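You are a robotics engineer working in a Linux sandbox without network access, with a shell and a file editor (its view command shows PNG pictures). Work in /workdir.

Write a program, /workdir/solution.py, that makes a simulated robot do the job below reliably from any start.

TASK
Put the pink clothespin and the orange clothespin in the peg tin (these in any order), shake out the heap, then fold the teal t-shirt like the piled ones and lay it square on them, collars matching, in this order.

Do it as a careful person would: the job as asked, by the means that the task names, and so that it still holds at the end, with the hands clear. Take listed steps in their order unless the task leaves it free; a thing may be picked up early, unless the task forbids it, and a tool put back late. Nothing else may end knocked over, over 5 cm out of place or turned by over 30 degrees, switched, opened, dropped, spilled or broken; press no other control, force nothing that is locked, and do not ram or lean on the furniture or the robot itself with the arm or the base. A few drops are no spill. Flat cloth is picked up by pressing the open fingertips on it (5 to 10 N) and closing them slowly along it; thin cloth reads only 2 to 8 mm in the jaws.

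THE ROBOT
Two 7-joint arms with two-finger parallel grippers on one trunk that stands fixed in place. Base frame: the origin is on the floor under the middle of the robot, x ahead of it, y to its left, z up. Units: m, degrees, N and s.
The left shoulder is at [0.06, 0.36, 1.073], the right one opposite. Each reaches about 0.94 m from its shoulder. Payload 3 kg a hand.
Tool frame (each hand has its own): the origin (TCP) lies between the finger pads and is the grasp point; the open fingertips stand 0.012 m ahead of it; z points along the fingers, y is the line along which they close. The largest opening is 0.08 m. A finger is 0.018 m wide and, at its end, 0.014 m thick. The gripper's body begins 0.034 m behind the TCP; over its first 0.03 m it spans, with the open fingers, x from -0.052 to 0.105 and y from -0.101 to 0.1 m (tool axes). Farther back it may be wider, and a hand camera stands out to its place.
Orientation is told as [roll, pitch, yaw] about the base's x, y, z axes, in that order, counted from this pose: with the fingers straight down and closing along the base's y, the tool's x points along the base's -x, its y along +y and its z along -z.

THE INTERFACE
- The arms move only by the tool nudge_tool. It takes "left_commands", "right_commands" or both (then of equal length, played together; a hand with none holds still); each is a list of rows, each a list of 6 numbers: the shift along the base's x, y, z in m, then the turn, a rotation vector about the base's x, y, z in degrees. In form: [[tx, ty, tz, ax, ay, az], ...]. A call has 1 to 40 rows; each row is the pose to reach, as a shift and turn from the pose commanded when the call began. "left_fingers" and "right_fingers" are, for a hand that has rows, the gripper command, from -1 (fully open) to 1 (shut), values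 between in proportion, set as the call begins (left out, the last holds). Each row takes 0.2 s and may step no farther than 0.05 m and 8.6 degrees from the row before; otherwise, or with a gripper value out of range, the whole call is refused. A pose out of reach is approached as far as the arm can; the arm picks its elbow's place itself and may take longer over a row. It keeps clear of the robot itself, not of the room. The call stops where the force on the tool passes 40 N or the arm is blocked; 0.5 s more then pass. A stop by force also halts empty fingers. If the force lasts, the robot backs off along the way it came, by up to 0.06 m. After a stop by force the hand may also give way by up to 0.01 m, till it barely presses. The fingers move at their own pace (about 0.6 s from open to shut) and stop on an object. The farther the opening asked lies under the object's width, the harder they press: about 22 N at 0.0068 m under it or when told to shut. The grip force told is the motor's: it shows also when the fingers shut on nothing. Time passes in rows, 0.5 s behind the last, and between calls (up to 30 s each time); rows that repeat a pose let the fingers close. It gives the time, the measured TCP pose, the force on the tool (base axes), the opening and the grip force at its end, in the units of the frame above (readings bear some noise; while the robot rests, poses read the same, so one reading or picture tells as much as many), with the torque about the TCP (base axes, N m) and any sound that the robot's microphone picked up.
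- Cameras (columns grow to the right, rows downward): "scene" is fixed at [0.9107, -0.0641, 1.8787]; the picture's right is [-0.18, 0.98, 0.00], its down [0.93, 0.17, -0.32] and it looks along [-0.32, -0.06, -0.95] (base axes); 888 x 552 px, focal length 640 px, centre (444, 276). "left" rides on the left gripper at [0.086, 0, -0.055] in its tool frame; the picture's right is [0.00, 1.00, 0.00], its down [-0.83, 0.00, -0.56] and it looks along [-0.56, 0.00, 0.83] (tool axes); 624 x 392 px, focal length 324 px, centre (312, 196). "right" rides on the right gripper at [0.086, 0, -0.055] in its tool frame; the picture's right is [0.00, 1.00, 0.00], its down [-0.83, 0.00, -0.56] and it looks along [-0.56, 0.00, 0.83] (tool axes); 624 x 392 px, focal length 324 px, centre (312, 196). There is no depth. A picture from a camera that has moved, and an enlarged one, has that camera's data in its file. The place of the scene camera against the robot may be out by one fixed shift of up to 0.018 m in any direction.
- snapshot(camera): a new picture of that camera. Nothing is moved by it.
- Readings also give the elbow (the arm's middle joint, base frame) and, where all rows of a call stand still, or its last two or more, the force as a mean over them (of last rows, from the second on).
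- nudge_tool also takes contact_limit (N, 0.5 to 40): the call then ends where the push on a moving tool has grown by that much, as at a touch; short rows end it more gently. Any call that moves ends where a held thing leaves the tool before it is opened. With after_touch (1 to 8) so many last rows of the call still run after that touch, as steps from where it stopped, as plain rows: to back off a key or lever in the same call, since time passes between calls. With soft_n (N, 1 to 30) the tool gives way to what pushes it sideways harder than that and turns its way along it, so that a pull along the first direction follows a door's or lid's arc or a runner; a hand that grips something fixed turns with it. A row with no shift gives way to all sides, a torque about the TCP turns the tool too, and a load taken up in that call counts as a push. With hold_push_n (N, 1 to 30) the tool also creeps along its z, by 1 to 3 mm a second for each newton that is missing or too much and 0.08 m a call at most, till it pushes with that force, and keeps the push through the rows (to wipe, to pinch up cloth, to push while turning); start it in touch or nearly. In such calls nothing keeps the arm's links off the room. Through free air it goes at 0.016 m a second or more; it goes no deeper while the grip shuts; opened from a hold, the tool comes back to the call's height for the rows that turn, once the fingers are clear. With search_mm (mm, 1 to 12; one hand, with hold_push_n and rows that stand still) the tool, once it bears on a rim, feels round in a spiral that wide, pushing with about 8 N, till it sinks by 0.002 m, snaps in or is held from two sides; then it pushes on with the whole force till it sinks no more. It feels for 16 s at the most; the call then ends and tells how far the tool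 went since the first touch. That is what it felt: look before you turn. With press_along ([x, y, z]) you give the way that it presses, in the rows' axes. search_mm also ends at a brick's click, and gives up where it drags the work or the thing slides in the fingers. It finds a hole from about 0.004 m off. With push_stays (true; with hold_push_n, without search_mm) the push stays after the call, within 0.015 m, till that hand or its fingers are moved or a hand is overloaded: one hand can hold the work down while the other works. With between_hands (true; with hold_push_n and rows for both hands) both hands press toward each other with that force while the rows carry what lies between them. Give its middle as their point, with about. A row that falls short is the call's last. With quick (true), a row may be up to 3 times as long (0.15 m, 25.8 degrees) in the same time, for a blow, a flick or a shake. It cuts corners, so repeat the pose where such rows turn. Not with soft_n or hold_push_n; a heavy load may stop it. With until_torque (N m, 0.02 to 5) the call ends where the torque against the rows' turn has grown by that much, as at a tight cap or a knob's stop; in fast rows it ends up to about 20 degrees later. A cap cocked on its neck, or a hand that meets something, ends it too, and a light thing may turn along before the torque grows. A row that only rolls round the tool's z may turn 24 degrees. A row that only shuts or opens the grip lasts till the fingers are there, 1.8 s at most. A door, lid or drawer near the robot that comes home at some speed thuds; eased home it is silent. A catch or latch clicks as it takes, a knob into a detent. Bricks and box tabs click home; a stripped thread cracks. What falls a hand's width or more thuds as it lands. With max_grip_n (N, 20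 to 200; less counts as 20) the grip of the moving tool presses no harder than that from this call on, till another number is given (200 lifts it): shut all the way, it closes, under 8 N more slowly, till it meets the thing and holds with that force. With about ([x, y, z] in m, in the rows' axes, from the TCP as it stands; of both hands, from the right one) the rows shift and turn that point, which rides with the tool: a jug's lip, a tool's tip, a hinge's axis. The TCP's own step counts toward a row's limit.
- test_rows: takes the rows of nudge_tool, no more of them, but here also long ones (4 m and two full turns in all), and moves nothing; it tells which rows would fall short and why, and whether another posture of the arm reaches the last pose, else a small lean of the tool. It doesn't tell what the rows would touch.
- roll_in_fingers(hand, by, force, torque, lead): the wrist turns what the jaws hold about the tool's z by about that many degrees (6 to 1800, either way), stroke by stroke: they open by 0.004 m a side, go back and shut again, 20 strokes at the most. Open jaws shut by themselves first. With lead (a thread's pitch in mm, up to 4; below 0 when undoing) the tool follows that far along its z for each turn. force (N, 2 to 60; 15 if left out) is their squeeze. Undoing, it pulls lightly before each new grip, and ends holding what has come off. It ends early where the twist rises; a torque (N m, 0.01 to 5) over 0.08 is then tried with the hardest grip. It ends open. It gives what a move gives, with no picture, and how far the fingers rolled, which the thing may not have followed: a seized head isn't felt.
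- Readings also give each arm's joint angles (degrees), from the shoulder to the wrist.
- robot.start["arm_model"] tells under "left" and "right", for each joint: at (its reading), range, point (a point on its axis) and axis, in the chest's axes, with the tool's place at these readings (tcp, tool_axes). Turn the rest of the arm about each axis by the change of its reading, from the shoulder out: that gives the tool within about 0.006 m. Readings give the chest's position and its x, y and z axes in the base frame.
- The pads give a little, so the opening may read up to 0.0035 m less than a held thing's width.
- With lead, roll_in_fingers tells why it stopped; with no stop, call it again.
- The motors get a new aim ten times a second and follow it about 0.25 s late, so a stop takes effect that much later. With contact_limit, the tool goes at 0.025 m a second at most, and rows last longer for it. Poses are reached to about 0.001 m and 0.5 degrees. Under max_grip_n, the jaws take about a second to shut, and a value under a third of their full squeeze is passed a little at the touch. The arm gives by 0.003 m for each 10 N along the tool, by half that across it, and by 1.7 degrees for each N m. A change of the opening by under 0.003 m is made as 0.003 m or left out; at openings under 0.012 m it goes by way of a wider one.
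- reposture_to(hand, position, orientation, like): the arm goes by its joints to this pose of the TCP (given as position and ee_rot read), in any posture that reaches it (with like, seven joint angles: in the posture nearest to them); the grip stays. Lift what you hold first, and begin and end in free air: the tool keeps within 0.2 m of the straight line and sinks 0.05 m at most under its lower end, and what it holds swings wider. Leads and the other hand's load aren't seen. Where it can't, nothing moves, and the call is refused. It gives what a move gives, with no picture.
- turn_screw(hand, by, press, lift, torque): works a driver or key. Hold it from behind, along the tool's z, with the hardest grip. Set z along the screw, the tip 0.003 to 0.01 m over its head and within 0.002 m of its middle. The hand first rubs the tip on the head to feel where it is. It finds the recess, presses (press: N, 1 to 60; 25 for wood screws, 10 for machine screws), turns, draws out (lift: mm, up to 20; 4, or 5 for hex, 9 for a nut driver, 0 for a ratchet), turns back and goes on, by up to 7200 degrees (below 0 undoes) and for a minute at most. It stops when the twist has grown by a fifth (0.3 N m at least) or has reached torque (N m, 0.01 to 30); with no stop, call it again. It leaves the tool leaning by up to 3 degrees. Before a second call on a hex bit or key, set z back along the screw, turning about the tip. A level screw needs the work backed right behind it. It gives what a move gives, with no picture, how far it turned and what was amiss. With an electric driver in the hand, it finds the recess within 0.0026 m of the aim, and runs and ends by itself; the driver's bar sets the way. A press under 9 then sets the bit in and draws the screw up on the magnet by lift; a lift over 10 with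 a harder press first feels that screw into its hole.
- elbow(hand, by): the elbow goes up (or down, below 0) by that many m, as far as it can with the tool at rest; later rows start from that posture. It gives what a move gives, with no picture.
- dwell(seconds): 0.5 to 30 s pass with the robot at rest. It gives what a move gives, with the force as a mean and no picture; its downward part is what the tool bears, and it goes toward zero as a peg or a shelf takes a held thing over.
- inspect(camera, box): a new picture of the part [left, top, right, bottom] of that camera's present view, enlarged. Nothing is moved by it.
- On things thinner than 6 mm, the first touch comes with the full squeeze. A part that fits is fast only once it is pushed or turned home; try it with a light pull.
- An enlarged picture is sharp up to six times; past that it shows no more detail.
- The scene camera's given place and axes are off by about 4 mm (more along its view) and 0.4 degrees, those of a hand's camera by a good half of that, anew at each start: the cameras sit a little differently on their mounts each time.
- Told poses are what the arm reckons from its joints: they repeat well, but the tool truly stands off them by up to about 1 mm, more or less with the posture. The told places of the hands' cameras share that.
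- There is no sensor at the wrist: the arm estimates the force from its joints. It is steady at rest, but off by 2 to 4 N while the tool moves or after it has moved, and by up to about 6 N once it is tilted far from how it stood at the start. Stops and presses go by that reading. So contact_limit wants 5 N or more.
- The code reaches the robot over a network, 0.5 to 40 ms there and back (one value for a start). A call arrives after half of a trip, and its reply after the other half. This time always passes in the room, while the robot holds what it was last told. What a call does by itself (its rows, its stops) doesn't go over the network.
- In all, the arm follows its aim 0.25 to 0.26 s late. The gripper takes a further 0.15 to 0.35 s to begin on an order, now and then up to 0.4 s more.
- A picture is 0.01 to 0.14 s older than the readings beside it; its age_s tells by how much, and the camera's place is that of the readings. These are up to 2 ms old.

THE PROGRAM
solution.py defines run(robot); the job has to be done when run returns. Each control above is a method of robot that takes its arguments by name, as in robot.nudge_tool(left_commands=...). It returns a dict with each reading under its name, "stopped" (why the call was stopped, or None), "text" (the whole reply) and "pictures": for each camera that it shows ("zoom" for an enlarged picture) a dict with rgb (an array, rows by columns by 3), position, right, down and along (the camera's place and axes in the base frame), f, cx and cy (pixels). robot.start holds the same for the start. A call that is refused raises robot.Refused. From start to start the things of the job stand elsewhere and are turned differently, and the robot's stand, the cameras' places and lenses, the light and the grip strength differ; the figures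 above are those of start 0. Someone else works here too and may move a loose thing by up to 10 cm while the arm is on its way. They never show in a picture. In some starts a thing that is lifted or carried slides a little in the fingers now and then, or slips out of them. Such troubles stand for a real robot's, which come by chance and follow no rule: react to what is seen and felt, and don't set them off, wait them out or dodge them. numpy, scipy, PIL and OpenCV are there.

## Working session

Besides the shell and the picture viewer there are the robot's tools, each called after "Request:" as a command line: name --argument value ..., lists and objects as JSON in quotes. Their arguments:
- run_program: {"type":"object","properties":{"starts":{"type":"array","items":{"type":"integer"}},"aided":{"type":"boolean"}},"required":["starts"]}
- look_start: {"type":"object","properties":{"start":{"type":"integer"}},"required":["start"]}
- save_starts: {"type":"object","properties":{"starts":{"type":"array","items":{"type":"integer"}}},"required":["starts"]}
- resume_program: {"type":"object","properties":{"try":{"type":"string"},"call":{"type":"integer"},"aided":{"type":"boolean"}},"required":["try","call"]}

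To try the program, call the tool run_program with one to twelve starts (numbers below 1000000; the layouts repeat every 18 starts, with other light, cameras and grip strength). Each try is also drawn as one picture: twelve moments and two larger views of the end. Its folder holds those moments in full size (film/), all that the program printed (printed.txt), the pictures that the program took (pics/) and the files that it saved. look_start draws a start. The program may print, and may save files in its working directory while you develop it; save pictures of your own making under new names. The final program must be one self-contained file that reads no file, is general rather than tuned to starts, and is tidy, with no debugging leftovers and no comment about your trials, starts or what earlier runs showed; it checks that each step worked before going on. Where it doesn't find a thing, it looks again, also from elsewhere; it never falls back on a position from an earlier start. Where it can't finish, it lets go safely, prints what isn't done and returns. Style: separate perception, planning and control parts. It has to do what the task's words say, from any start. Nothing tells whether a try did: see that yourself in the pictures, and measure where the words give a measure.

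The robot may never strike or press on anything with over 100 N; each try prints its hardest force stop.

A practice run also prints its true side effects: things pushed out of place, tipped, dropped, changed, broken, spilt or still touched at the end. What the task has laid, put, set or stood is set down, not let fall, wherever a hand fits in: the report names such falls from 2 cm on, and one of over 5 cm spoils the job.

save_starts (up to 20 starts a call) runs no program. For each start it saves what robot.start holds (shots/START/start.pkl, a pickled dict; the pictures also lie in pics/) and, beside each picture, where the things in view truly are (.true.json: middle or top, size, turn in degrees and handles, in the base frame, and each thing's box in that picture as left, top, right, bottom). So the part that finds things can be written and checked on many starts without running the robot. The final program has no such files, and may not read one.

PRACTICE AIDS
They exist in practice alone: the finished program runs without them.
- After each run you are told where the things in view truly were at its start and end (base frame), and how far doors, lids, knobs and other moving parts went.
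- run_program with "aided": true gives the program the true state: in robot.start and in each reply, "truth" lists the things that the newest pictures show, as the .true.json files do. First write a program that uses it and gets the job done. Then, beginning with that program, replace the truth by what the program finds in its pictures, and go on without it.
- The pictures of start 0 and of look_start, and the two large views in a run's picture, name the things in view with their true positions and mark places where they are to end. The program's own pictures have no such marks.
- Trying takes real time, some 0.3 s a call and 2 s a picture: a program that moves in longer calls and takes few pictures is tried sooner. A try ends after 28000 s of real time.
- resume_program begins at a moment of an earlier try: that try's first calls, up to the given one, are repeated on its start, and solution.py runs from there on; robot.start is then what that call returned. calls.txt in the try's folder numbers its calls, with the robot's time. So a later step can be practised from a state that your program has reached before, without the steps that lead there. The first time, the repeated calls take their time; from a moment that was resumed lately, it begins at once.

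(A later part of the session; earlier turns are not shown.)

```bash
cd /workdir; cat src/d_control.py src/x1.py src/dbg.py
```

```text
# ---------------------------------------------------------------------------------------------
# Control
# ---------------------------------------------------------------------------------------------

class Arms:
    """Moves the hands through poses (position, rotation) and keeps the newest readings."""

    MAX_ROWS = 40
    MAX_STEP, MAX_TURN = 0.048, 8.2

    def __init__(self, robot):
        self.robot = robot
        self.reading = robot.start
        self.aim = {hand: self.pose(hand) for hand in HANDS}

    def position(self, hand):
        return np.array(self.reading[hand + "_position"])

    def pose(self, hand):
        turn = Rotation.from_euler("xyz", self.reading[hand + "_ee_rot"], degrees=True)
        return self.position(hand), turn.as_matrix() @ FINGERS_DOWN

    def gap(self, hand):
        return self.reading[hand + "_finger_gap"]

    def spread(self):
        return float(np.linalg.norm(self.position(LEFT) - self.position(RIGHT)))

    def picture(self, camera):
        return self.robot.snapshot(camera=camera)["pictures"][camera]

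    def move(self, ways, gaps=None, step=None, rest=0, **options):
        """Go through each hand's poses together; None keeps a position or a rotation.

        Gives the reason why the robot stopped on the way, or None.
        """
        rows = self._rows(ways, step, 3 if options.get("quick") else 1)
        rows += rows[-1:] * rest
        for hand, gap in (gaps or {}).items():
            options[hand + "_fingers"] = float(np.clip(1 - gap / 0.04, -1, 1))
        for first in range(0, len(rows), self.MAX_ROWS):
            part = rows[first:first + self.MAX_ROWS]
            commands = {hand + "_commands": [self._command(hand, row[hand]) for row in part] for hand in ways}
            self.reading = self.robot.nudge_tool(**commands, **options)
            for hand in ways:
                missed = np.linalg.norm(part[-1][hand][0] - self.position(hand)) > 0.006
                gave_way = missed or self.reading["stopped"] or "hold_push_n" in options
                self.aim[hand] = self.pose(hand) if gave_way else part[-1][hand]
            if self.reading["stopped"]:
                break
        return self.reading["stopped"]

    def travel(self, ways, gaps=None, **options):
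        """A move that is meant to run to its end."""
        stopped = self.move(ways, gaps, **options)
        if stopped:
            raise Trouble(f"a move was stopped ({stopped})")

    def stay(self, hands, rows=1, gaps=None, **options):
        return self.move({hand: [(None, None)] for hand in hands}, gaps, rest=rows - 1, **options)

    def set_gap(self, hands, gap, **options):
        self.stay(hands, 2, dict.fromkeys(hands, gap), **options)

    def reposture(self, hand, pose, joints):
        position, rotation = pose
        orientation = Rotation.from_matrix(rotation @ FINGERS_DOWN).as_euler("xyz", degrees=True)
        self.reading = self.robot.reposture_to(hand=hand, position=[float(v) for v in position],
                                               orientation=orientation.tolist(), like=[float(v) for v in joints])
        self.aim[hand] = self.pose(hand)

    def _rows(self, ways, step, pace):
        rows, now = [], dict(self.aim)
        step = step or self.MAX_STEP * pace
        for goals in zip(*ways.values()):
            legs, count = {}, 1
            for hand, (position, rotation) in zip(ways, goals):
                start, turned = now[hand]
                position = start if position is None else np.asarray(position, float)
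                rotation = turned if rotation is None else rotation
                turn = Rotation.from_matrix(rotation @ turned.T).as_rotvec(degrees=True)
                legs[hand] = start, turned, position - start, turn
                count = max(count, np.linalg.norm(position - start) / step,
                            np.linalg.norm(turn) / (self.MAX_TURN * pace))
                now[hand] = position, rotation
            count = int(np.ceil(count - 1e-6))
            for share in np.arange(1, count + 1) / count:
                rows.append({hand: (start + share * shift,
                                    Rotation.from_rotvec(share * turn, degrees=True).as_matrix() @ turned)
                             for hand, (start, turned, shift, turn) in legs.items()})
        return rows

    def _command(self, hand, pose):
        start, turned = self.aim[hand]
        turn = Rotation.from_matrix(pose[1] @ turned.T).as_rotvec(degrees=True)
        return np.r_[pose[0] - start, turn].tolist()


def side_poses(pile, out, z=TABLE+0.011+FINGERTIP):
    th=pile.angle
    return {LEFT:(at(pile.point(-0.150,0.143+0.016+out),z),tool(th-23,20)),
            RIGHT:(at(pile.point(-0.125,-0.143-0.007-out),z),tool(th+90,15))}
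def shift_pile(arms,a,b,mode):
    up=np.array([0,0,0.13])
    P=side_poses(a,0.018); Q=side_poses(a,-0.012)
    arms.travel({h:[(P[h][0]+up,P[h][1]),P[h]] for h in HANDS},{LEFT:0.004,RIGHT:0.05})
    if mode==0:
        arms.move({h:[side_poses(a,0.004)[h]] for h in HANDS})
        arms.stay(HANDS,5,hold_push_n=8,between_hands=True)
    else:
        arms.move({h:[side_poses(a,0.006)[h]] for h in HANDS})
        arms.move({h:[Q[h]] for h in HANDS},contact_limit=7)
    held={h:(a.local(arms.aim[h][0][:2]),arms.aim[h][0][2],arms.aim[h][1]) for h in HANDS}
    W={h:[] for h in HANDS}
    for s in np.linspace(0,1,13)[1:]:
        p=Place(a.centre+s*(b.centre-a.centre),a.angle+s*(b.angle-a.angle))
        pivot=a.point(-0.15,0.16)+s*(b.point(-0.15,0.16)-a.point(-0.15,0.16)); p.centre=p.centre+pivot-p.point(-0.15,0.16)
        for h in HANDS:
            W[h].append((at(p.point(*held[h][0]),held[h][1]),Rotation.from_euler('z',p.angle-a.angle,degrees=True).as_matrix()@held[h][2]))
    arms.move(W,**(dict(hold_push_n=8,between_hands=True) if mode<2 else {}))
    P=side_poses(b,0.025)
    arms.travel({h:[P[h],(P[h][0]+up,None)] for h in HANDS})
def run(robot):
    arms=Arms(robot); n=robot.layout
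    survey={LEFT:[((0.52,0.16,1.25),tool(0,-10))],RIGHT:[((0.52,-0.36,1.25),tool(0,-10))]}
    arms.travel(survey,quick=True,rest=1)
    T={}
    def look(c):
        arms.picture(c); T.update({t['name']:t for t in robot.truth})
    for c in ('scene',LEFT,RIGHT): look(c)
    arms.travel({RIGHT:[((0.62,-0.57,1.0),tool())],LEFT:[((0.56,0.36,1.05),tool())]},quick=True,rest=1); look(RIGHT); look(LEFT)
    def pick(h,name):
        for k in range(2):
            t=T[name]; yaw=nearest_turn(t['yaw']+90,0,180); p=np.array(t['centre'][:2])
            arms.travel({h:[(at(p,0.87),tool(yaw))]},{h:0.032},rest=1)
            if k==0: look(h)
        arms.travel({h:[(at(p,0.81),None)]})
        arms.move({h:[(at(p,0.765),None)]},contact_limit=8)
        arms.set_gap([h],0,max_grip_n=20)
        arms.travel({h:[(at(p,0.95),None)]})
    for i,name in enumerate(('pink clothespin','orange clothespin')):
        pick(RIGHT,name)
        spot=(0.60,0.16)
        arms.travel({RIGHT:[(at(spot,0.97),tool()),(at(spot,0.79),None)],LEFT:[((0.45,0.55,1.1),tool()),(None,None)]})
        look(RIGHT)
        arms.move({RIGHT:[(at(spot,0.764),None)]},contact_limit=6)
        arms.set_gap([RIGHT],0.032)
        arms.travel({RIGHT:[(at(spot,0.97),None),((0.62,-0.57,1.0),tool())]}); look(RIGHT)
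        arms.travel({LEFT:[((0.56,0.24,1.0),tool())]},rest=1); look(LEFT)
        pick(LEFT,name)
        t=T['peg tin inside']; tin=Place(np.array(t['top'][:2]),nearest_turn(t['yaw']+90,0,180))
        p=tin.point(0,0.021*(1-2*i))
        arms.travel({LEFT:[(at(p,0.95),tool(tin.angle))]},rest=1); look(LEFT)
        arms.travel({LEFT:[(at(p,0.81),None)]})
        arms.move({LEFT:[(at(p,0.768),None)]},contact_limit=6)
        arms.set_gap([LEFT],0.026)
        arms.travel({LEFT:[(at(p,0.9),None),((0.56,0.33,1.0),tool())]},rest=1); look(LEFT)
    arms.travel({RIGHT:[((0.60,-0.40,1.15),tool())],LEFT:[((0.58,0.0,1.15),tool())]},quick=True,rest=1); look(RIGHT); look(LEFT)
    t=T['folded beige t-shirt']; a=Place(np.array(t['centre'][:2]),t['yaw']+90); b=Place(np.array([0.665,-0.445]),-45.0)
    shift_pile(arms,a,b,n%3)
    arms.travel({RIGHT:[((0.52,-0.44,1.15),tool())],LEFT:[((0.58,0.0,1.15),tool())]},quick=True,rest=1); look(RIGHT); look(LEFT)
    t=T['folded beige t-shirt']; b=Place(np.array(t['centre'][:2]),t['yaw']+90); print(b)
    shift_pile(arms,b,a,n%3)
    arms.travel({RIGHT:[((0.60,-0.40,1.15),tool())],LEFT:[((0.58,0.0,1.15),tool())]},quick=True,rest=1); look(RIGHT)

# ===== development shim =====
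import time as _time, sys as _sys, json as _json, traceback as _tb
STARTX={0.5046:0,0.6081:1,0.5667:2,0.6719:3,0.3334:4,0.4792:5,0.4814:6,0.4078:7,0.5684:8,0.4058:9,0.4815:10,0.3344:11,0.4837:12,0.4057:13,0.524:14,0.5711:15,0.4077:16,0.6441:17}
def note(*a):
    with open("log.txt","a") as f: f.write(" ".join(str(np.round(x,4).tolist()) if isinstance(x,(np.ndarray,float)) else str(x) for x in a)+"\n")
class Spy:
    def __init__(s,r):
        s.r=r; s.start=r.start; s.Refused=r.Refused; s.t0=_time.time(); s.truth=r.start.get('truth',[]); s.n=0
        x=r.start['left_position'][0]; s.layout=STARTX[min(STARTX,key=lambda k:abs(k-x))]
    def __getattr__(s,name):
        def call(**k):
            L=getattr(s.r,name)(**k); s.n+=1
            f=_sys._getframe(1); who=[]
            while f and len(who)<2:
                if f.f_code.co_name not in ('move','travel','stay','set_gap','picture','reposture','<dictcomp>','<listcomp>'): who.append(f"{f.f_code.co_name}:{f.f_lineno}")
                f=f.f_back
            if name in('snapshot','inspect'):
                s.truth=L.get('truth',s.truth)
                note(f"#{s.n} PIC {k['camera']} {who[0]}",_json.dumps([{a:t[a] for a in t if a in('name','centre','top','yaw','own_corners','neck','top_z','lies_open','corners')} for t in L.get('truth',[])]))
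            else:
                note(f"#{s.n} [{L['time']:.1f}s rt{_time.time()-s.t0:.0f}] {' '.join(who)} stop={L['stopped']}")
                for h in HANDS: note('    ',h[0],L[h+'_position'],L[h+'_ee_rot'],'F',L[h+'_wrist_force'],'gap',L[h+'_finger_gap'],'q',L[h+'_joint angles'])
            return L
        return call
    def thing(s,name): return next((t for t in s.truth if name in t['name']),None)
_run=run
def run(robot):
    try: _run(Spy(robot))
    except Exception: note(_tb.format_exc()); print(_tb.format_exc()[-300:])
```

```bash
cd /workdir; cat common.py; cat mock.py; cat data.py lg.py t.py
```

```text
def shirt(c,cam='scene'):
    r=c.r.snapshot(camera=cam)
    t=[x for x in r.get('truth',[]) if x['name']=='teal t-shirt']
    if not t:
        t=[x for x in c.r.snapshot(camera='scene').get('truth',[]) if x['name']=='teal t-shirt']
    t=t[0]; print('   SHIRT',t['own_corners'],t['neck'],t['lies_open'],t['corners'],t['top_z']); return np.array(t['own_corners']+[t['neck']])
SH={'left':np.array([0.06,0.36]),'right':np.array([0.06,-0.36])}
def lean(h,p,yaw,tilt):
    d=np.array(p[:2])-SH[h]; d/=np.linalg.norm(d)
    return Rot.from_rotvec(np.radians(tilt)*np.array([d[1],-d[0],0])).as_matrix()@rpy(0,0,yaw)
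def fwd(yaw,tilt): return Rot.from_euler('y',-tilt,degrees=True).as_matrix()@rpy(0,0,yaw)
def need(h,p):
    return float(np.interp(np.linalg.norm(np.array(p[:2])-SH[h]),[0.785,0.83,0.86,0.875],[0,15,30,45]))
def pinch(c,h,p,yaw,gap=0.045,z=0.75):
    R=lean(h,p,yaw,need(h,p))
    c.path({h:[([p[0],p[1],z+0.13],R),([p[0],p[1],z+0.035],R)]},fingers={h:fing(gap)},tag='above')
    c.move(h,[p[0],p[1],z+0.008],contact_limit=6,tag='touch')
    c.move(h,f=1,tag='close')
def pinch2(c,P,yaw,gap=0.03):
    R={h:lean(h,P[h],yaw[h],need(h,P[h])) for h in P}
    c.path({h:[(np.array(P[h])+[0,0,0.13],R[h]),(np.array(P[h])+[0,0,0.035],R[h])] for h in P},fingers={h:fing(gap) for h in P},tag='above')
    for h in P: c.move(h,np.array(P[h])+[0,0,0.006],contact_limit=6,tag='touch')
    c.path({h:[(None,None)] for h in P},fingers={h:1 for h in P},tag='close')
STARTX={0.5046:0,0.6081:1,0.5667:2,0.6719:3,0.3334:4,0.4792:5,0.4814:6,0.4078:7,0.5684:8,0.4058:9,0.4815:10,0.3344:11,0.4837:12,0.4057:13,0.524:14,0.5711:15,0.4077:16,0.6441:17}
def view(c,y=-0.13):
    c.move2([0.52,y+0.2,1.3],rpy(0,10,0),[0.52,y-0.2,1.3],rpy(0,10,0),tag='view',step=0.1,turn=20,quick=True,hold=1)
    c.snap('left'); c.snap('right'); return shirt(c)
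def auto(h,p,yaw,least=0,reach=0.695):
    r=np.linalg.norm(np.array(p[:2])-SH[h]); dz=p[2]-1.073
    t=np.radians(np.arange(least,95,1.0))
    d=np.hypot(r-0.207*np.sin(t)-0.088*np.cos(t),dz+0.207*np.cos(t)-0.088*np.sin(t))
    ok=np.nonzero(d<=max(reach,d.min()+0.004))[0][0]
    return lean(h,p,yaw,np.degrees(t[ok]))
def soft(h,p,yaw):
    r=np.linalg.norm(np.array(p[:2])-SH[h])
    return lean(h,p,yaw,float(np.clip(50+100*(r-0.7)+100*max(p[2]-1.45,-0.35),15,85)))
import sys,runpy,numpy as np,pickle,os
from kin import *
from ctl import R0
class Refused(Exception): pass
class Mock:
    Refused=Refused
    def __init__(s,n=7,q=None,K=None):
        s.start=pickle.load(open(f'/workdir/shots/{n}/start.pkl','rb')); s.t=0
        s.q={h:np.array(q[h] if q else s.start[h+'_joint angles'],float) for h in ('left','right')}
        s.cmd={h:fk(h,s.q[h]) for h in s.q}; s.gap={h:0.08 for h in s.q}
        K=K or [[0.51,-0.47,0.79],[0.94,-0.45,0.75],[1.13,0.06,0.75],[0.52,0.06,0.72],[0.70,0.18,0.75]]
        s.truth=[{'name':'teal t-shirt','own_corners':K[:4],'neck':K[4],'lies_open':1,'corners':[],'top_z':0,'centre':[0.73,0,0.79]}]
        import json; s.truth+=[t for t in json.load(open(f'/workdir/shots/{n}/pics/000_scene.true.json'))['things'] if 'teal' not in t['name']]; s.start['truth']=s.truth
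        if q: s.start.update(s.reply())
    def reply(s):
        if s.t>20: s.truth[0]['neck']=[0.79,-0.17,0.75]
        d=dict(s.start); d.update(time=s.t,stopped=None,truth=s.truth)
        for h in s.q:
            P,T=fk(h,s.q[h]); d[h+'_position']=P.round(4).tolist(); d[h+'_ee_rot']=Rot.from_matrix(T@R0).as_euler("xyz",degrees=True).round(2).tolist(); d[h+'_joint angles']=s.q[h].round().tolist(); d[h+'_finger_gap']=s.gap[h]
        return d
    def snapshot(s,camera): return s.reply()
    def reposture_to(s,hand,position,orientation,like=None):
        R=rpy(*orientation); q,e,a=ik(hand,position,R,like if like is not None else s.q[hand],200)
        if e>0.002: print('reposture fails',hand,position)
        s.q[hand]=q; s.cmd[hand]=(np.array(position,float),R); s.t+=2; return s.reply()
    def dwell(s,seconds): s.t+=seconds; return s.reply()
    def nudge_tool(s,quick=False,**a):
        k=3 if quick else 1; s.n=getattr(s,'n',0)+1
        for h in s.q:
            if h+'_commands' not in a: continue
            rows=np.array(a[h+'_commands']); assert 1<=len(rows)<=40
            if h+'_fingers' in a: s.gap[h]=max(0.003,(1-a[h+'_fingers'])*0.04)
            p0,Ra=s.cmd[h]; prev=np.zeros(6); worst=0; dq=0
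            for r in rows:
                assert np.linalg.norm(r[:3]-prev[:3])<=0.05*k+1e-9
                assert (Rot.from_rotvec(r[3:],degrees=True)*Rot.from_rotvec(prev[3:],degrees=True).inv()).magnitude()<=np.radians(8.6*k)
                prev=r; s.cmd[h]=(p0+r[:3],Rot.from_rotvec(r[3:],degrees=True).as_matrix()@Ra)
                q,e,an=ik(h,*s.cmd[h],s.q[h]); dq=max(dq,np.abs(q-s.q[h]).max()); s.q[h]=q; worst=max(worst,e)
            if worst>0.002 or dq>25: print('call',s.n,h,'short %.3f'%worst,'dq %.0f'%dq,s.cmd[h][0].round(3),s.q[h].round())
        s.t+=0.5+0.2*len(rows); return s.reply()
if __name__=='__main__':
    q=eval(sys.argv[2]) if len(sys.argv)>2 else None
    m=Mock(int(sys.argv[1]),q and {'left':q[0],'right':q[1]})
    os.chdir('/workdir/tmp'); open('log.txt','w')
    runpy.run_path('/workdir/solution.py')['run'](m); print('time',m.t); os.system('grep -A30 Traceback log.txt')
import glob,json,re
from lib import *
def pics(run):
    """pictures of a run with the logged truth"""
    fs=[f for f in sorted(glob.glob(run+'/pics/*.png')) if not f.split('/')[-1].startswith('000')]
    L=[l for l in open(run+'/log.txt') if ' PIC ' in l]
    for f,l in zip(fs,L):
        assert l.split()[2] in f,(f,l)
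        yield f,l.split()[3],{t['name']:t for t in json.loads(l[l.index('['):])}
import sys,re,json
names=[a[1:] for a in sys.argv[1:] if a.startswith('+')]
for d in [a for a in sys.argv[1:] if not a.startswith('+')]:
    L=open(d+'/log.txt').read().split('\n'); print('==',d); out=[]; last={}; rt=0
    for i,l in enumerate(L):
        m=re.match(r'#(\d+) \[(.*?)s rt(\d+)\] (\S+).*? stop=(.*)',l)
        if m:
            g=[re.search(r'gap (\S+)',L[i+k]).group(1) for k in (1,2)]; rt=m.group(3)
            st='' if m.group(5)=='None' else ' !!'+m.group(5)[:90]
            key=(round(float(g[0])*1000),round(float(g[1])*1000))
            if key!=last.get('g') or st: out.append(f"{m.group(1)} {m.group(2)}s {m.group(4)} {key[0]}/{key[1]}{st}")
            last['g']=key
        elif ' PIC ' in l:
            for t in json.loads(l[l.index('['):]):
                if any(n in t['name'] for n in names):
                    v=(t.get('centre') or t.get('top'),t.get('yaw'))
                    if v!=last.get(t['name']): out.append(f"<{l.split()[0]} {t['name'][:6]} {v}>")
                    last[t['name']]=v
        elif l and not l.startswith('    '): out.append('\n  '+l+'\n')
    print('; '.join(out),'rt',rt)
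import numpy; numpy.set_printoptions(suppress=True)
import sys,time
from data import *
exec(open('src/a_head.py').read()+open('src/b_see.py').read())
import collections
E=collections.defaultdict(list)
for run in sorted(glob.glob('runs/017_*')):
    D=list(pics(run)); wood={}
    for k,(f,w,T) in enumerate(D):
        p=loadpic(f); cam=f.split('_')[-1][:-4]
        if cam!='scene': p['last_row']=280
        if cam not in wood: wood[cam]=wood_colour(p)
        p['wood']=wood[cam]
        def rec(name,r,t,key='centre',per=180):
            if r is None and t and (name,k) in (('orange',3),('orange',12),('orange',15),('orange',16),('tin',11),('tin',18)): print('miss',name,f,t[key])
            if r is None: E[name,k].append(None if t else 'no'); return
            if not t: E[name,k].append('FALSE'); return
            e=np.r_[(r.centre-t[key][:2])*1000,nearest_turn(r.angle-t['yaw']-(0 if name=='tin' else 90),0,per),r.length*1000,r.width*1000]
            E[name,k].append(e)
            if np.abs(e[:3]).max()>20 and cam!='scene': print(f,name,e.round(),t[key])
        for c in ('pink','orange'): rec(c,find_pin(p,c),T.get(c+' clothespin'))
        rec('tin',find_tin(p),T.get('peg tin inside'),'top')
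        0 and rec('pile',find_pile(p),T.get('folded beige t-shirt'),per=360)
for k in sorted(E):
    a=np.array([e for e in E[k] if isinstance(e,np.ndarray)]); miss=sum(e is None for e in E[k])
    if len(a)>5: print(k,len(a),'miss',miss,a.mean(0).round(1),a.std(0).round(1))
```

```bash
cd /workdir; cat exp.py; echo ------; sed -n '/^def run/,$p' runs/008_start7/solution.py 2>/dev/null | head -120; ls runs/008_start7 runs/006_start1; cat crop.py tv.py mont.py lib.py
```

```text
def pin2(c,P,R,gap=0.03,seq=False):
    W={h:[(np.array(P[h])+[0,0,0.10],R[h]),(np.array(P[h])+[0,0,0.032],R[h])] for h in P}
    if seq:
        for h in P: c.path({h:W[h]},fingers={h:fing(gap)},tag='above')
    else: c.path(W,fingers={h:fing(gap) for h in P},tag='above')
    assert not c.last['stopped']
    todo=list(P)
    for k in range(3):
        c.rows({h:[c.cmd[h]]*7 for h in todo},hold_push_n=8,tag='press')
        c.rows({h:[c.cmd[h]] for h in todo},fingers={h:1 for h in todo},hold_push_n=8,tag='close')
        todo=[h for h in todo if c.gap(h)<0.001]
        if not todo: return
        gap+=0.015
        c.path({h:[(np.array(P[h])+[0.006*(k+1)*(1 if h=='left' else -1),0,0.032],R[h])] for h in todo},fingers={h:fing(gap) for h in todo},hold=2,tag='again')
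    assert 0
def tl(yaw,t): return rpy(0,0,yaw)@Rot.from_euler('y',t,degrees=True).as_matrix()

def pair(l,phi,d,a,b,yl=-90,yr=90):
    l=np.array(l,float); r=l+d*np.array([np.sin(np.radians(phi)),-np.cos(np.radians(phi)),0])
    return (l,lean('left',l,phi+yl,a)),(r,lean('right',r,phi+yr,b))
def run(robot):
    c=Ctl(robot)
    l,r=c.pos('left'),c.pos('right')
    c.move2([0.525,l[1]+0.005,0.775],None,[0.51,r[1]+0.012,0.80],None,tag='lower')
    c.move2(f=fing(0.035),tag='open')
    c.move2([0.48,l[1],0.88],None,[0.47,r[1],0.91],None,tag='up')
    K=shirt(c)
    n=K[4][:2]; hem=K[1][:2]-[0.22,0.012]; v=(n-hem)/np.linalg.norm(n-hem); u=np.array([-v[1],v[0]]); m=n-0.333*v
    P={'left':np.r_[m+0.143*u,0.75],'right':np.r_[m-0.143*u,0.75]}; print(P); R={'left':tl(-15,-18),'right':tl(175,15)}
    c.jump('left',[0.5,0.1,0.95],R['left'],[35,20,0,115,-15,35,45])
    c.jump('right',P['right']+[0,0,0.13],R['right'],[-3,55,30,65,-35,45,-150])
    c.move('left',P['left']+[-0.03,0.1,0.1])
    pin2(c,P,R,0.035,True); shirt(c)
    d=P['right'][0]-P['left'][0]+0.005
    def play(L,tag,**k):
        w=[pair(l,phi,d,a,b,**Y) for l,phi,a,b in L]; W={'left':[a[0] for a in w],'right':[a[1] for a in w]}
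        c.path(W,tag=tag,**k); return shirt(c)
    l=P['left']; Y={}
    play([([l[0]-0.01,l[1]+0.04,0.9],80,20,20),([l[0],l[1]+0.12,1.19],55,25,25)],'lift')
    play([([0.72,-0.02,1.17],15,40,30),([0.885,-0.03,1.12],0,60,45)],'rotate',hold=3); c.snap('left'); c.snap('right')
    K=play([([0.86,-0.03,1.09],0,58,42),([0.77,-0.03,1.045],0,45,32),([0.57,-0.03,0.86],0,25,15),([0.47,-0.03,0.79],0,20,10)],'lay',step=0.035)
    c.move('right',f=fing(0.05),tag='open')
    c.move('right',c.pos('right')+[0.02,-0.03,0.10])
    c.path({'right':[([0.66,-0.2,1.02],rpy(0,0,90)),([0.76,-0.06,1.0],rpy(0,0,90))]},tag='look'); c.snap('right'); K=shirt(c)
    for k,(gap,dx) in enumerate([(0.06,-0.035),(0.08,-0.04),(0.08,-0.06)]):
        p=np.array([K[4][0]+dx,K[4][1]+0.143,0.75]); print('shoulder',p)
        pin2(c,{'right':p},{'right':rpy(0,0,90)},gap); c.snap('right')
        c.move('right',p+[-0.02,0,0.15],tag='try'); c.snap('right'); c.snap('left'); Q=shirt(c)
        if Q[0][2]>0.765 or k==2: break
        c.move('right',p+[0,0,0.02]); c.move('right',f=fing(gap)); c.move('right',p+[0,0,0.2]); c.snap('right'); K=shirt(c)
    d=np.linalg.norm((p-c.pos('left'))[:2])-0.005; print('d',d)
    Y=dict(yl=-180,yr=0)
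    play([([0.49,0.0,0.92],80,20,5),([0.56,0.07,1.27],50,20,25)],'lift')
    play([([0.70,0.12,1.28],15,35,35),([0.82,0.12,1.27],0,45,45)],'rotate',hold=2); c.snap('left'); c.snap('right')
    X=0.845; g=lambda s,h,t:([X-s,0.12,0.75+h],0,t,t)
    play([g(0.015,0.5,45),g(0.175,0.34,30),g(0.305,0.32,15)],'out',step=0.035); c.snap('left'); c.snap('right')
    play([g(0.28,0.30,15),g(0.025,0.05,14),g(0,0.03,14)],'back',step=0.035)
    c.move2(f=fing(0.045),tag='open')
    play([g(0,0.14,20)],'up')
    c.jump('left',[0.52,0.2,1.3],rpy(0,10,0),[30,-4,-10,88,1,105,19]); view(c,0)
------
def run(robot):
    c=Ctl(robot)
    pinch(c,'left',[0.632,0.0],-45,gap=0.04)
    yl,yr=0.09,-0.465
    def both(x,z,dz=0.0):
        a=np.array([x,yl,z+dz/2]); b=np.array([x,yr,z-dz/2]); return (a,soft('left',a,-90)),(b,soft('right',b,90))
    def play(tr,tag,quick=True):
        rows=[both(*r) for r in tr]
        c.rows({'left':[r[0] for r in rows],'right':[r[1] for r in rows]},quick=quick,tag=tag)
    def goto(*L,hold=0):
        c.path({'left':[both(*w)[0] for w in L],'right':[both(*w)[1] for w in L]},hold=hold,tag='goto')
    a,b=both(0.6,1.36)
    c.path({'left':[([0.63,0.02,1.0],None),a],'right':[([0.75,-0.42,1.05],None),b]},tag='side')
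    c.move2(a[0]+[0,0.04,0],None,b[0]-[0,0.04,0],None,contact_limit=5,tag='taut')
    d=c.pos('left')[1]-c.pos('right')[1]-0.004; yl=yr+d; print('d',d)
    for tr in ([(0.53,1.36),(0.67,1.36),(0.80,1.34),(0.85,1.21),(0.85,1.07),(0.80,0.95)],
               [(0.53,1.36),(0.67,1.36),(0.80,1.36),(0.84,1.33),(0.82,1.20),(0.78,1.07),(0.74,0.95)],
               [(0.53,1.36),(0.67,1.36),(0.80,1.36),(0.82,1.23),(0.78,1.10),(0.72,0.98)]):
        goto((0.6,1.36),(0.40,1.36),hold=4); shirt(c)
        play(tr,'fling'); shirt(c)
        goto((0.56,0.81,-0.03)); shirt(c)
    c.move2(f=fing(0.04),tag='open')
    goto((0.54,0.92))
    view(c)
runs/006_start1:
calls.txt
film
film.png
log.txt
pics
printed.txt
solution.py

runs/008_start7:
calls.txt
film
film.png
log.txt
pics
printed.txt
solution.py
import sys,glob
from lib import *
from mont import mont
z=float(sys.argv[1]); x0,x1,y0,y1=map(float,sys.argv[2].split(',')); res=float(sys.argv[3]); ims=[]
for a in sys.argv[5:]:
  for f in sorted(glob.glob(a)):
    p=loadpic(f); im=grid(ortho(p,z,(x0,x1),(y0,y1),res),(x0,x1),(y0,y1),res)
    cv2.putText(im,f.replace('runs/','').replace('pics/',''),(40,im.shape[0]-8),0,0.45,(255,255,0),1); ims.append(im[:,:,::-1].copy())
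mont(ims,int(sys.argv[4]),ims[0].shape[1])
import sys,glob
from lib import *
from mont import mont
z=float(sys.argv[1]); ims=[]
for a in sys.argv[3:]:
  for f in sorted(glob.glob(a)):
    p=loadpic(f); im=grid(ortho(p,z,(0.45,1.2),(-0.68,0.42),0.0015),(0.45,1.2),(-0.68,0.42),0.0015)
    cv2.putText(im,f.replace('runs/','').replace('pics/',''),(40,im.shape[0]-8),0,0.5,(255,255,0),1); ims.append(im[:,:,::-1].copy())
mont(ims,int(sys.argv[2]),ims[0].shape[1])
import sys,cv2,numpy as np,glob
def mont(paths,cols=3,w=600,out='tmp/a.jpg'):
    ims=[]
    for p in paths:
        im=cv2.imread(p) if isinstance(p,str) else p
        im=cv2.resize(im,(w,int(w*im.shape[0]/im.shape[1])),interpolation=cv2.INTER_AREA if w<im.shape[1] else cv2.INTER_CUBIC)
        if isinstance(p,str): cv2.putText(im,p.replace('runs/','').replace('pics/','').replace('.png',''),(3,14),0,0.45,(0,255,255),1)
        ims.append(im)
    h=max(i.shape[0] for i in ims); ims=[np.pad(i,((0,h-i.shape[0]),(0,0),(0,0))) for i in ims]
    while len(ims)%cols: ims.append(ims[0]*0)
    cv2.imwrite(out,np.vstack([np.hstack(ims[i:i+cols]) for i in range(0,len(ims),cols)]),[1,88])
if __name__=='__main__':
    mont([p for a in sys.argv[3:] for p in sorted(glob.glob(a))],int(sys.argv[1]),int(sys.argv[2]))
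import numpy as np, cv2, json, pickle
def loadpic(path):
    p=json.load(open(path.replace('.png','.json')))
    p={k:(np.array(v) if isinstance(v,list) else v) for k,v in p.items()}
    p['rgb']=cv2.imread(path)[:,:,::-1].copy()
    return p
def project(p,X):
    d=np.asarray(X,float)-p['position']
    z=d@p['along']
    return np.stack([p['cx']+p['f']*(d@p['right'])/z,p['cy']+p['f']*(d@p['down'])/z],-1)
def ortho(p,z=0.75,x=(0.4,1.45),y=(-0.75,0.6),res=0.002):
    # top view: up = +x, left = +y
    xs=np.arange(x[1],x[0],-res); ys=np.arange(y[1],y[0],-res)
    X,Y=np.meshgrid(xs,ys,indexing='ij')
    uv=project(p,np.stack([X,Y,np.full_like(X,z)],-1)).astype(np.float32)-0.5
    return cv2.remap(p['rgb'],uv[...,0],uv[...,1],cv2.INTER_CUBIC)
def grid(im,x=(0.4,1.45),y=(-0.75,0.6),res=0.002,step=0.1):
    im=np.ascontiguousarray(im)
    for v in np.arange(np.ceil(x[0]/step)*step,x[1],step):
        r=int((x[1]-v)/res); im[min(r,im.shape[0]-1),::4]=255; cv2.putText(im,f'{v:.1f}',(0,r),0,0.4,(255,255,0),1)
    for v in np.arange(np.ceil(y[0]/step)*step,y[1],step):
        c=int((y[1]-v)/res); im[::4,min(c,im.shape[1]-1)]=255; cv2.putText(im,f'{v:.1f}',(c,12),0,0.4,(255,255,0),1)
    return im
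def save(path,rgb): cv2.imwrite(path,np.ascontiguousarray(rgb[:,:,::-1]))
```

View /workdir/start0/pics/000_scene.png

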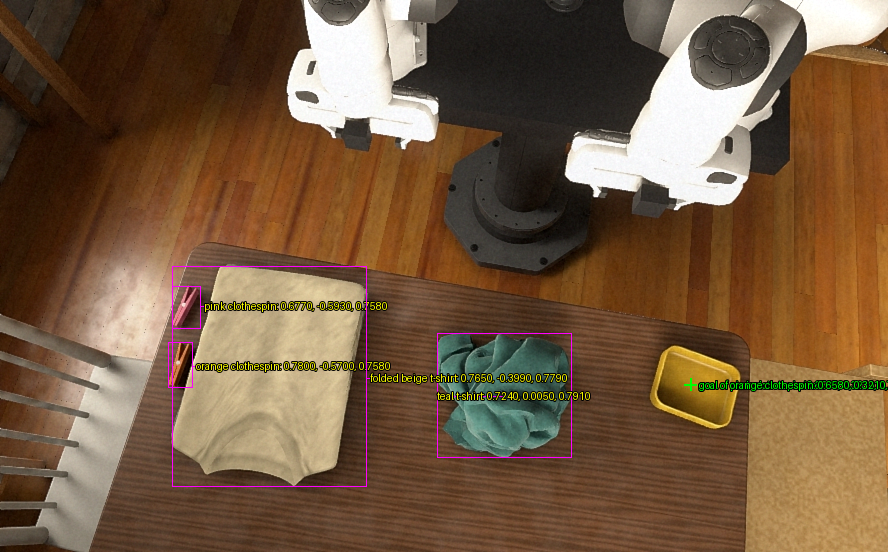

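```bash
cd /workdir; sed -n '/^def run/,$p' runs/006_start7/solution.py | head -80; python crop.py 0.755 0.42,1.15,-0.62,0.45 0.0016 2 'runs/006_start[1304]/pics/021_left.png'
```

```text
def run(robot):
    c=Ctl(robot); print('wall',time.time())
    n=STARTX[robot.start['left_position'][0]]
    t=[x for x in robot.start['truth'] if x['name']=='teal t-shirt'][0]
    p=np.array(t['own_corners'][2]); ctr=np.array(t['centre'])
    p=p+0.005*(ctr-p)/np.linalg.norm(ctr-p)
    c.move('right',[0.5,-0.30,1.1],fwd(90,0))
    pinch(c,'left',p,0)
    c.path({'left':[([0.68,0.02,1.2],lean('left',[0.68,0],-30,45)),([0.66,-0.04,1.6],lean('left',[0.66,0],-30,88))]},tag='up',hold=2)
    P,R=c.cmd['left']
    c.path({'left':[([0.66,-0.04,1.52],R),([0.64,0.14,1.38],lean('left',[0.62,0.24],-15,70))]},tag='tail')
    K=shirt(c,'right')
    p=K[0]+[0,0.01,0]
    pinch(c,'right',p,90,gap=0.05)
    Rl=fwd(-90,35); Rr=fwd(90,35)
    c.path({'left':[([0.6,0.28,1.45],None),([0.56,0.35,1.30],Rl)],'right':[([0.6,-0.1,1.05],None),([0.56,-0.38,1.30],Rr)]},tag='diag',hold=1)
    c.path({'left':[([0.60,0.35,1.22],Rl),([0.84,0.33,1.02],Rl),([0.86,0.22,0.88],Rl)],'right':[([0.60,-0.38,1.22],Rr),([0.84,-0.38,1.02],Rr),([0.84,-0.38,0.95],Rr)]},tag='lay')
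    c.move('left',f=fing(0.04),tag='open')
    c.path({'left':[([0.8,0.2,1.05],None),([0.55,0.05,1.1],rpy(0,0,0))]},tag='view')
    K=shirt(c,'left')
    p=K[3]+[0.015,0,0]
    pinch(c,'left',p,-90+40,gap=0.04)
    yl,yr=0.055,-0.47
    def both(x,z,tilt,dz=0.09): 
        a=np.array([x,yl,z+dz/2]); b=np.array([x,yr,z-dz/2]); return (a,auto('left',a,-90,30,0.68)),(b,auto('right',b,90,30,0.68))
    a,b=both(0.45,1.42,40)
    c.path({'left':[([0.62,-0.05,1.1],None),a],'right':[([0.7,-0.42,1.15],None),b]},tag='side',hold=3)
    shirt(c)
    V=n%3
    tr={0:[(0.58,1.42,48),(0.71,1.42,58),(0.80,1.40,66),(0.80,1.36,66),(0.76,1.24,58),(0.71,1.12,48),(0.67,1.0,38)],
        1:[(0.58,1.42,48),(0.71,1.42,58),(0.80,1.40,66),(0.76,1.28,58),(0.71,1.15,48),(0.67,1.02,38)],
        2:[(0.55,1.42,48),(0.65,1.42,54),(0.75,1.40,62),(0.82,1.34,66),(0.82,1.24,62),(0.76,1.12,52),(0.68,1.0,40)]}[V]
    rows=[both(*r) for r in tr]
    c.rows({'left':[r[0] for r in rows],'right':[r[1] for r in rows]},quick=True,tag='fling')
    shirt(c)
    c.move2([0.47,yl,0.80],fwd(-90,25),[0.575,yr,0.825],fwd(90,20),tag='drag')
    shirt(c)
    c.move2(f=fing(0.04),tag='open')
    c.move2([0.44,yl,0.9],None,[0.55,yr,0.92],None)
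    K=view(c)
    hm=(K[0]+K[1])/2; v=K[4]-hm; v[2]=0; v/=np.linalg.norm(v); u=np.array([-v[1],v[0],0])
    hm=hm+u*0
    ps=K[4]+0.143*u-0.055*v; ph=hm+0.143*u+0.02*v; ps[2]=0.75; ph[2]=0.79
    pinch2(c,{'left':ps,'right':ph},{'left':-90,'right':90},gap=0.03)
    c.snap('left'); c.snap('right')
    d=np.linalg.norm(ps-ph)+0.005; yr=ph[1]; yl=yr+d
    def b2(x,z,tilt,dr=0.03): return {h:(p,auto(h,p,w,15) if x>0.7 or z>1 else fwd(w,tilt)) for h,p,w in (('left',np.array([x,yl,z]),-90),('right',np.array([x,yr,z+dr]),90))}
    def go(L,**k): c.path({h:[b2(*w)[h] for w in L] for h in ('left','right')},**k)
    go([(0.66,1.0,15),(0.58,1.27,30)],tag='lift',hold=2)
    shirt(c)
    W=(n//3)%2
    if W==0: go([(0.64,1.22,35),(0.88,1.03,50)],tag='flap2')
    else: go([(0.64,1.20,35),(0.90,1.0,52),(0.90,0.97,52)],tag='flap2')
    shirt(c)
    go([(0.80,0.93,38),(0.68,0.82,22),(0.58,0.785,20,0.04)],tag='over')
    shirt(c); c.snap('left'); c.snap('right')
    c.move2(f=fing(0.03),tag='open')
    go([(0.54,0.88,20)])
    view(c)
    print('wall',time.time())
```

View /workdir/tmp/a.jpg

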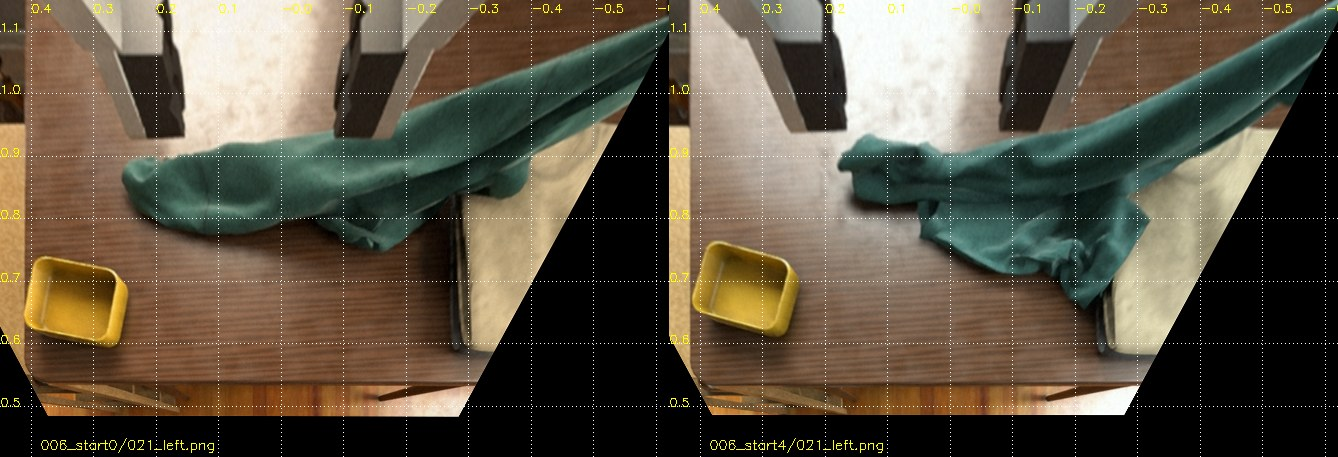

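View /workdir/runs/016_start7/film.png

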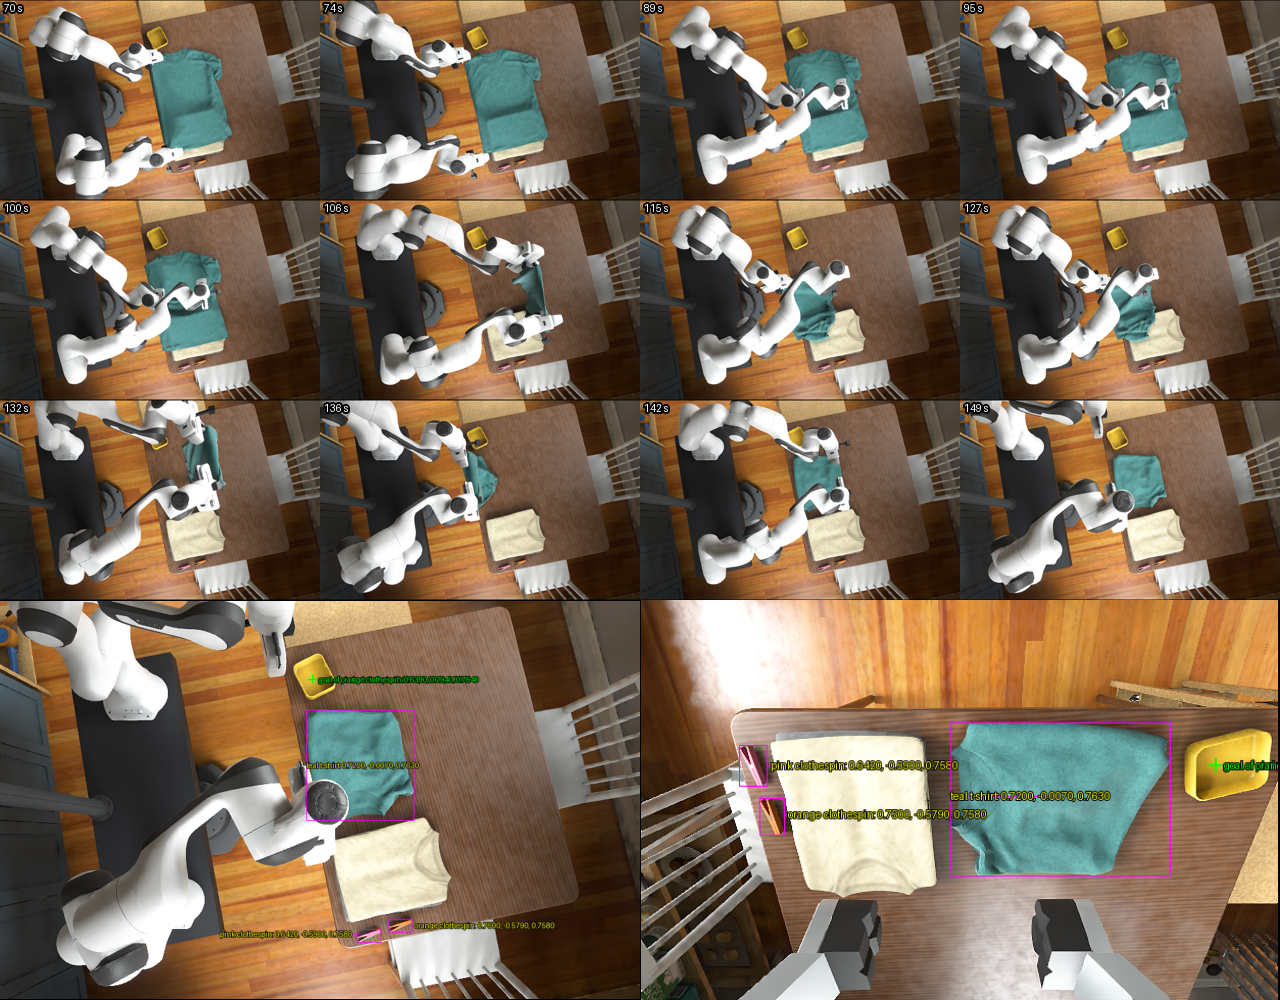

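```bash
cd /workdir; ls runs/006_start*/pics/ | grep -E "left|:" | tr '\n' ' '; python crop.py 0.755 0.42,1.15,-0.62,0.45 0.0016 2 'runs/006_start[13]/pics/020_left.png' runs/008_start7/pics/025_left.png 'runs/006_start[04]/pics/020_left.png'; sed -n '/^def run/,$p' runs/007_start7/solution.py | head -50
```

```text
runs/006_start0/pics/: 000_left.json 000_left.png 021_left.json 021_left.png runs/006_start1/pics/: 000_left.json 000_left.png 020_left.json 020_left.png runs/006_start11/pics/: 000_left.json 000_left.png 020_left.json 020_left.png runs/006_start17/pics/: 000_left.json 000_left.png 020_left.json 020_left.png 035_left.json 035_left.png 044_left.json 044_left.png 052_left.json 052_left.png 058_left.json 058_left.png runs/006_start2/pics/: 000_left.json 000_left.png 020_left.json 020_left.png 034_left.json 034_left.png 042_left.json 042_left.png 050_left.json 050_left.png 056_left.json 056_left.png runs/006_start3/pics/: 000_left.json 000_left.png 020_left.json 020_left.png runs/006_start4/pics/: 000_left.json 000_left.png 021_left.json 021_left.png runs/006_start7/pics/: 000_left.json 000_left.png 020_left.json 020_left.png def run(robot):
    c=Ctl(robot)
    yl,yr=0.045,-0.47
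    def both(x,z,dz=0.07,least=35):
        a=np.array([x,yl,z+dz/2]); b=np.array([x,yr,z-dz/2]); return (a,soft('left',a,-90)),(b,soft('right',b,90))
    def play(tr,tag,quick=True):
        rows=[both(*r) for r in tr]
        c.rows({'left':[r[0] for r in rows],'right':[r[1] for r in rows]},quick=quick,tag=tag)
    def goto(x,z,hold=0):
        a,b=both(x,z); c.path({'left':[a],'right':[b]},hold=hold,tag='goto')
    goto(0.36,1.43,4); shirt(c)
    play([(0.49,1.43),(0.63,1.43),(0.76,1.43)],'fwd'); shirt(c)
    goto(0.36,1.43,4); shirt(c)
    play([(0.49,1.43),(0.63,1.43),(0.76,1.43),(0.78,1.40),(0.74,1.27),(0.70,1.14),(0.68,1.02)],'fling1'); shirt(c)
    goto(0.70,1.43,4); shirt(c)
    play([(0.57,1.43),(0.44,1.43),(0.34,1.43),(0.47,1.43),(0.61,1.43),(0.75,1.43),(0.78,1.40),(0.74,1.27),(0.70,1.14),(0.68,1.02)],'fling2'); shirt(c)
    goto(0.70,1.43,4); shirt(c)
    play([(0.57,1.43),(0.44,1.43),(0.34,1.43),(0.47,1.43),(0.61,1.43),(0.75,1.43),(0.76,1.29),(0.76,1.15),(0.72,1.02)],'fling3'); shirt(c)
```

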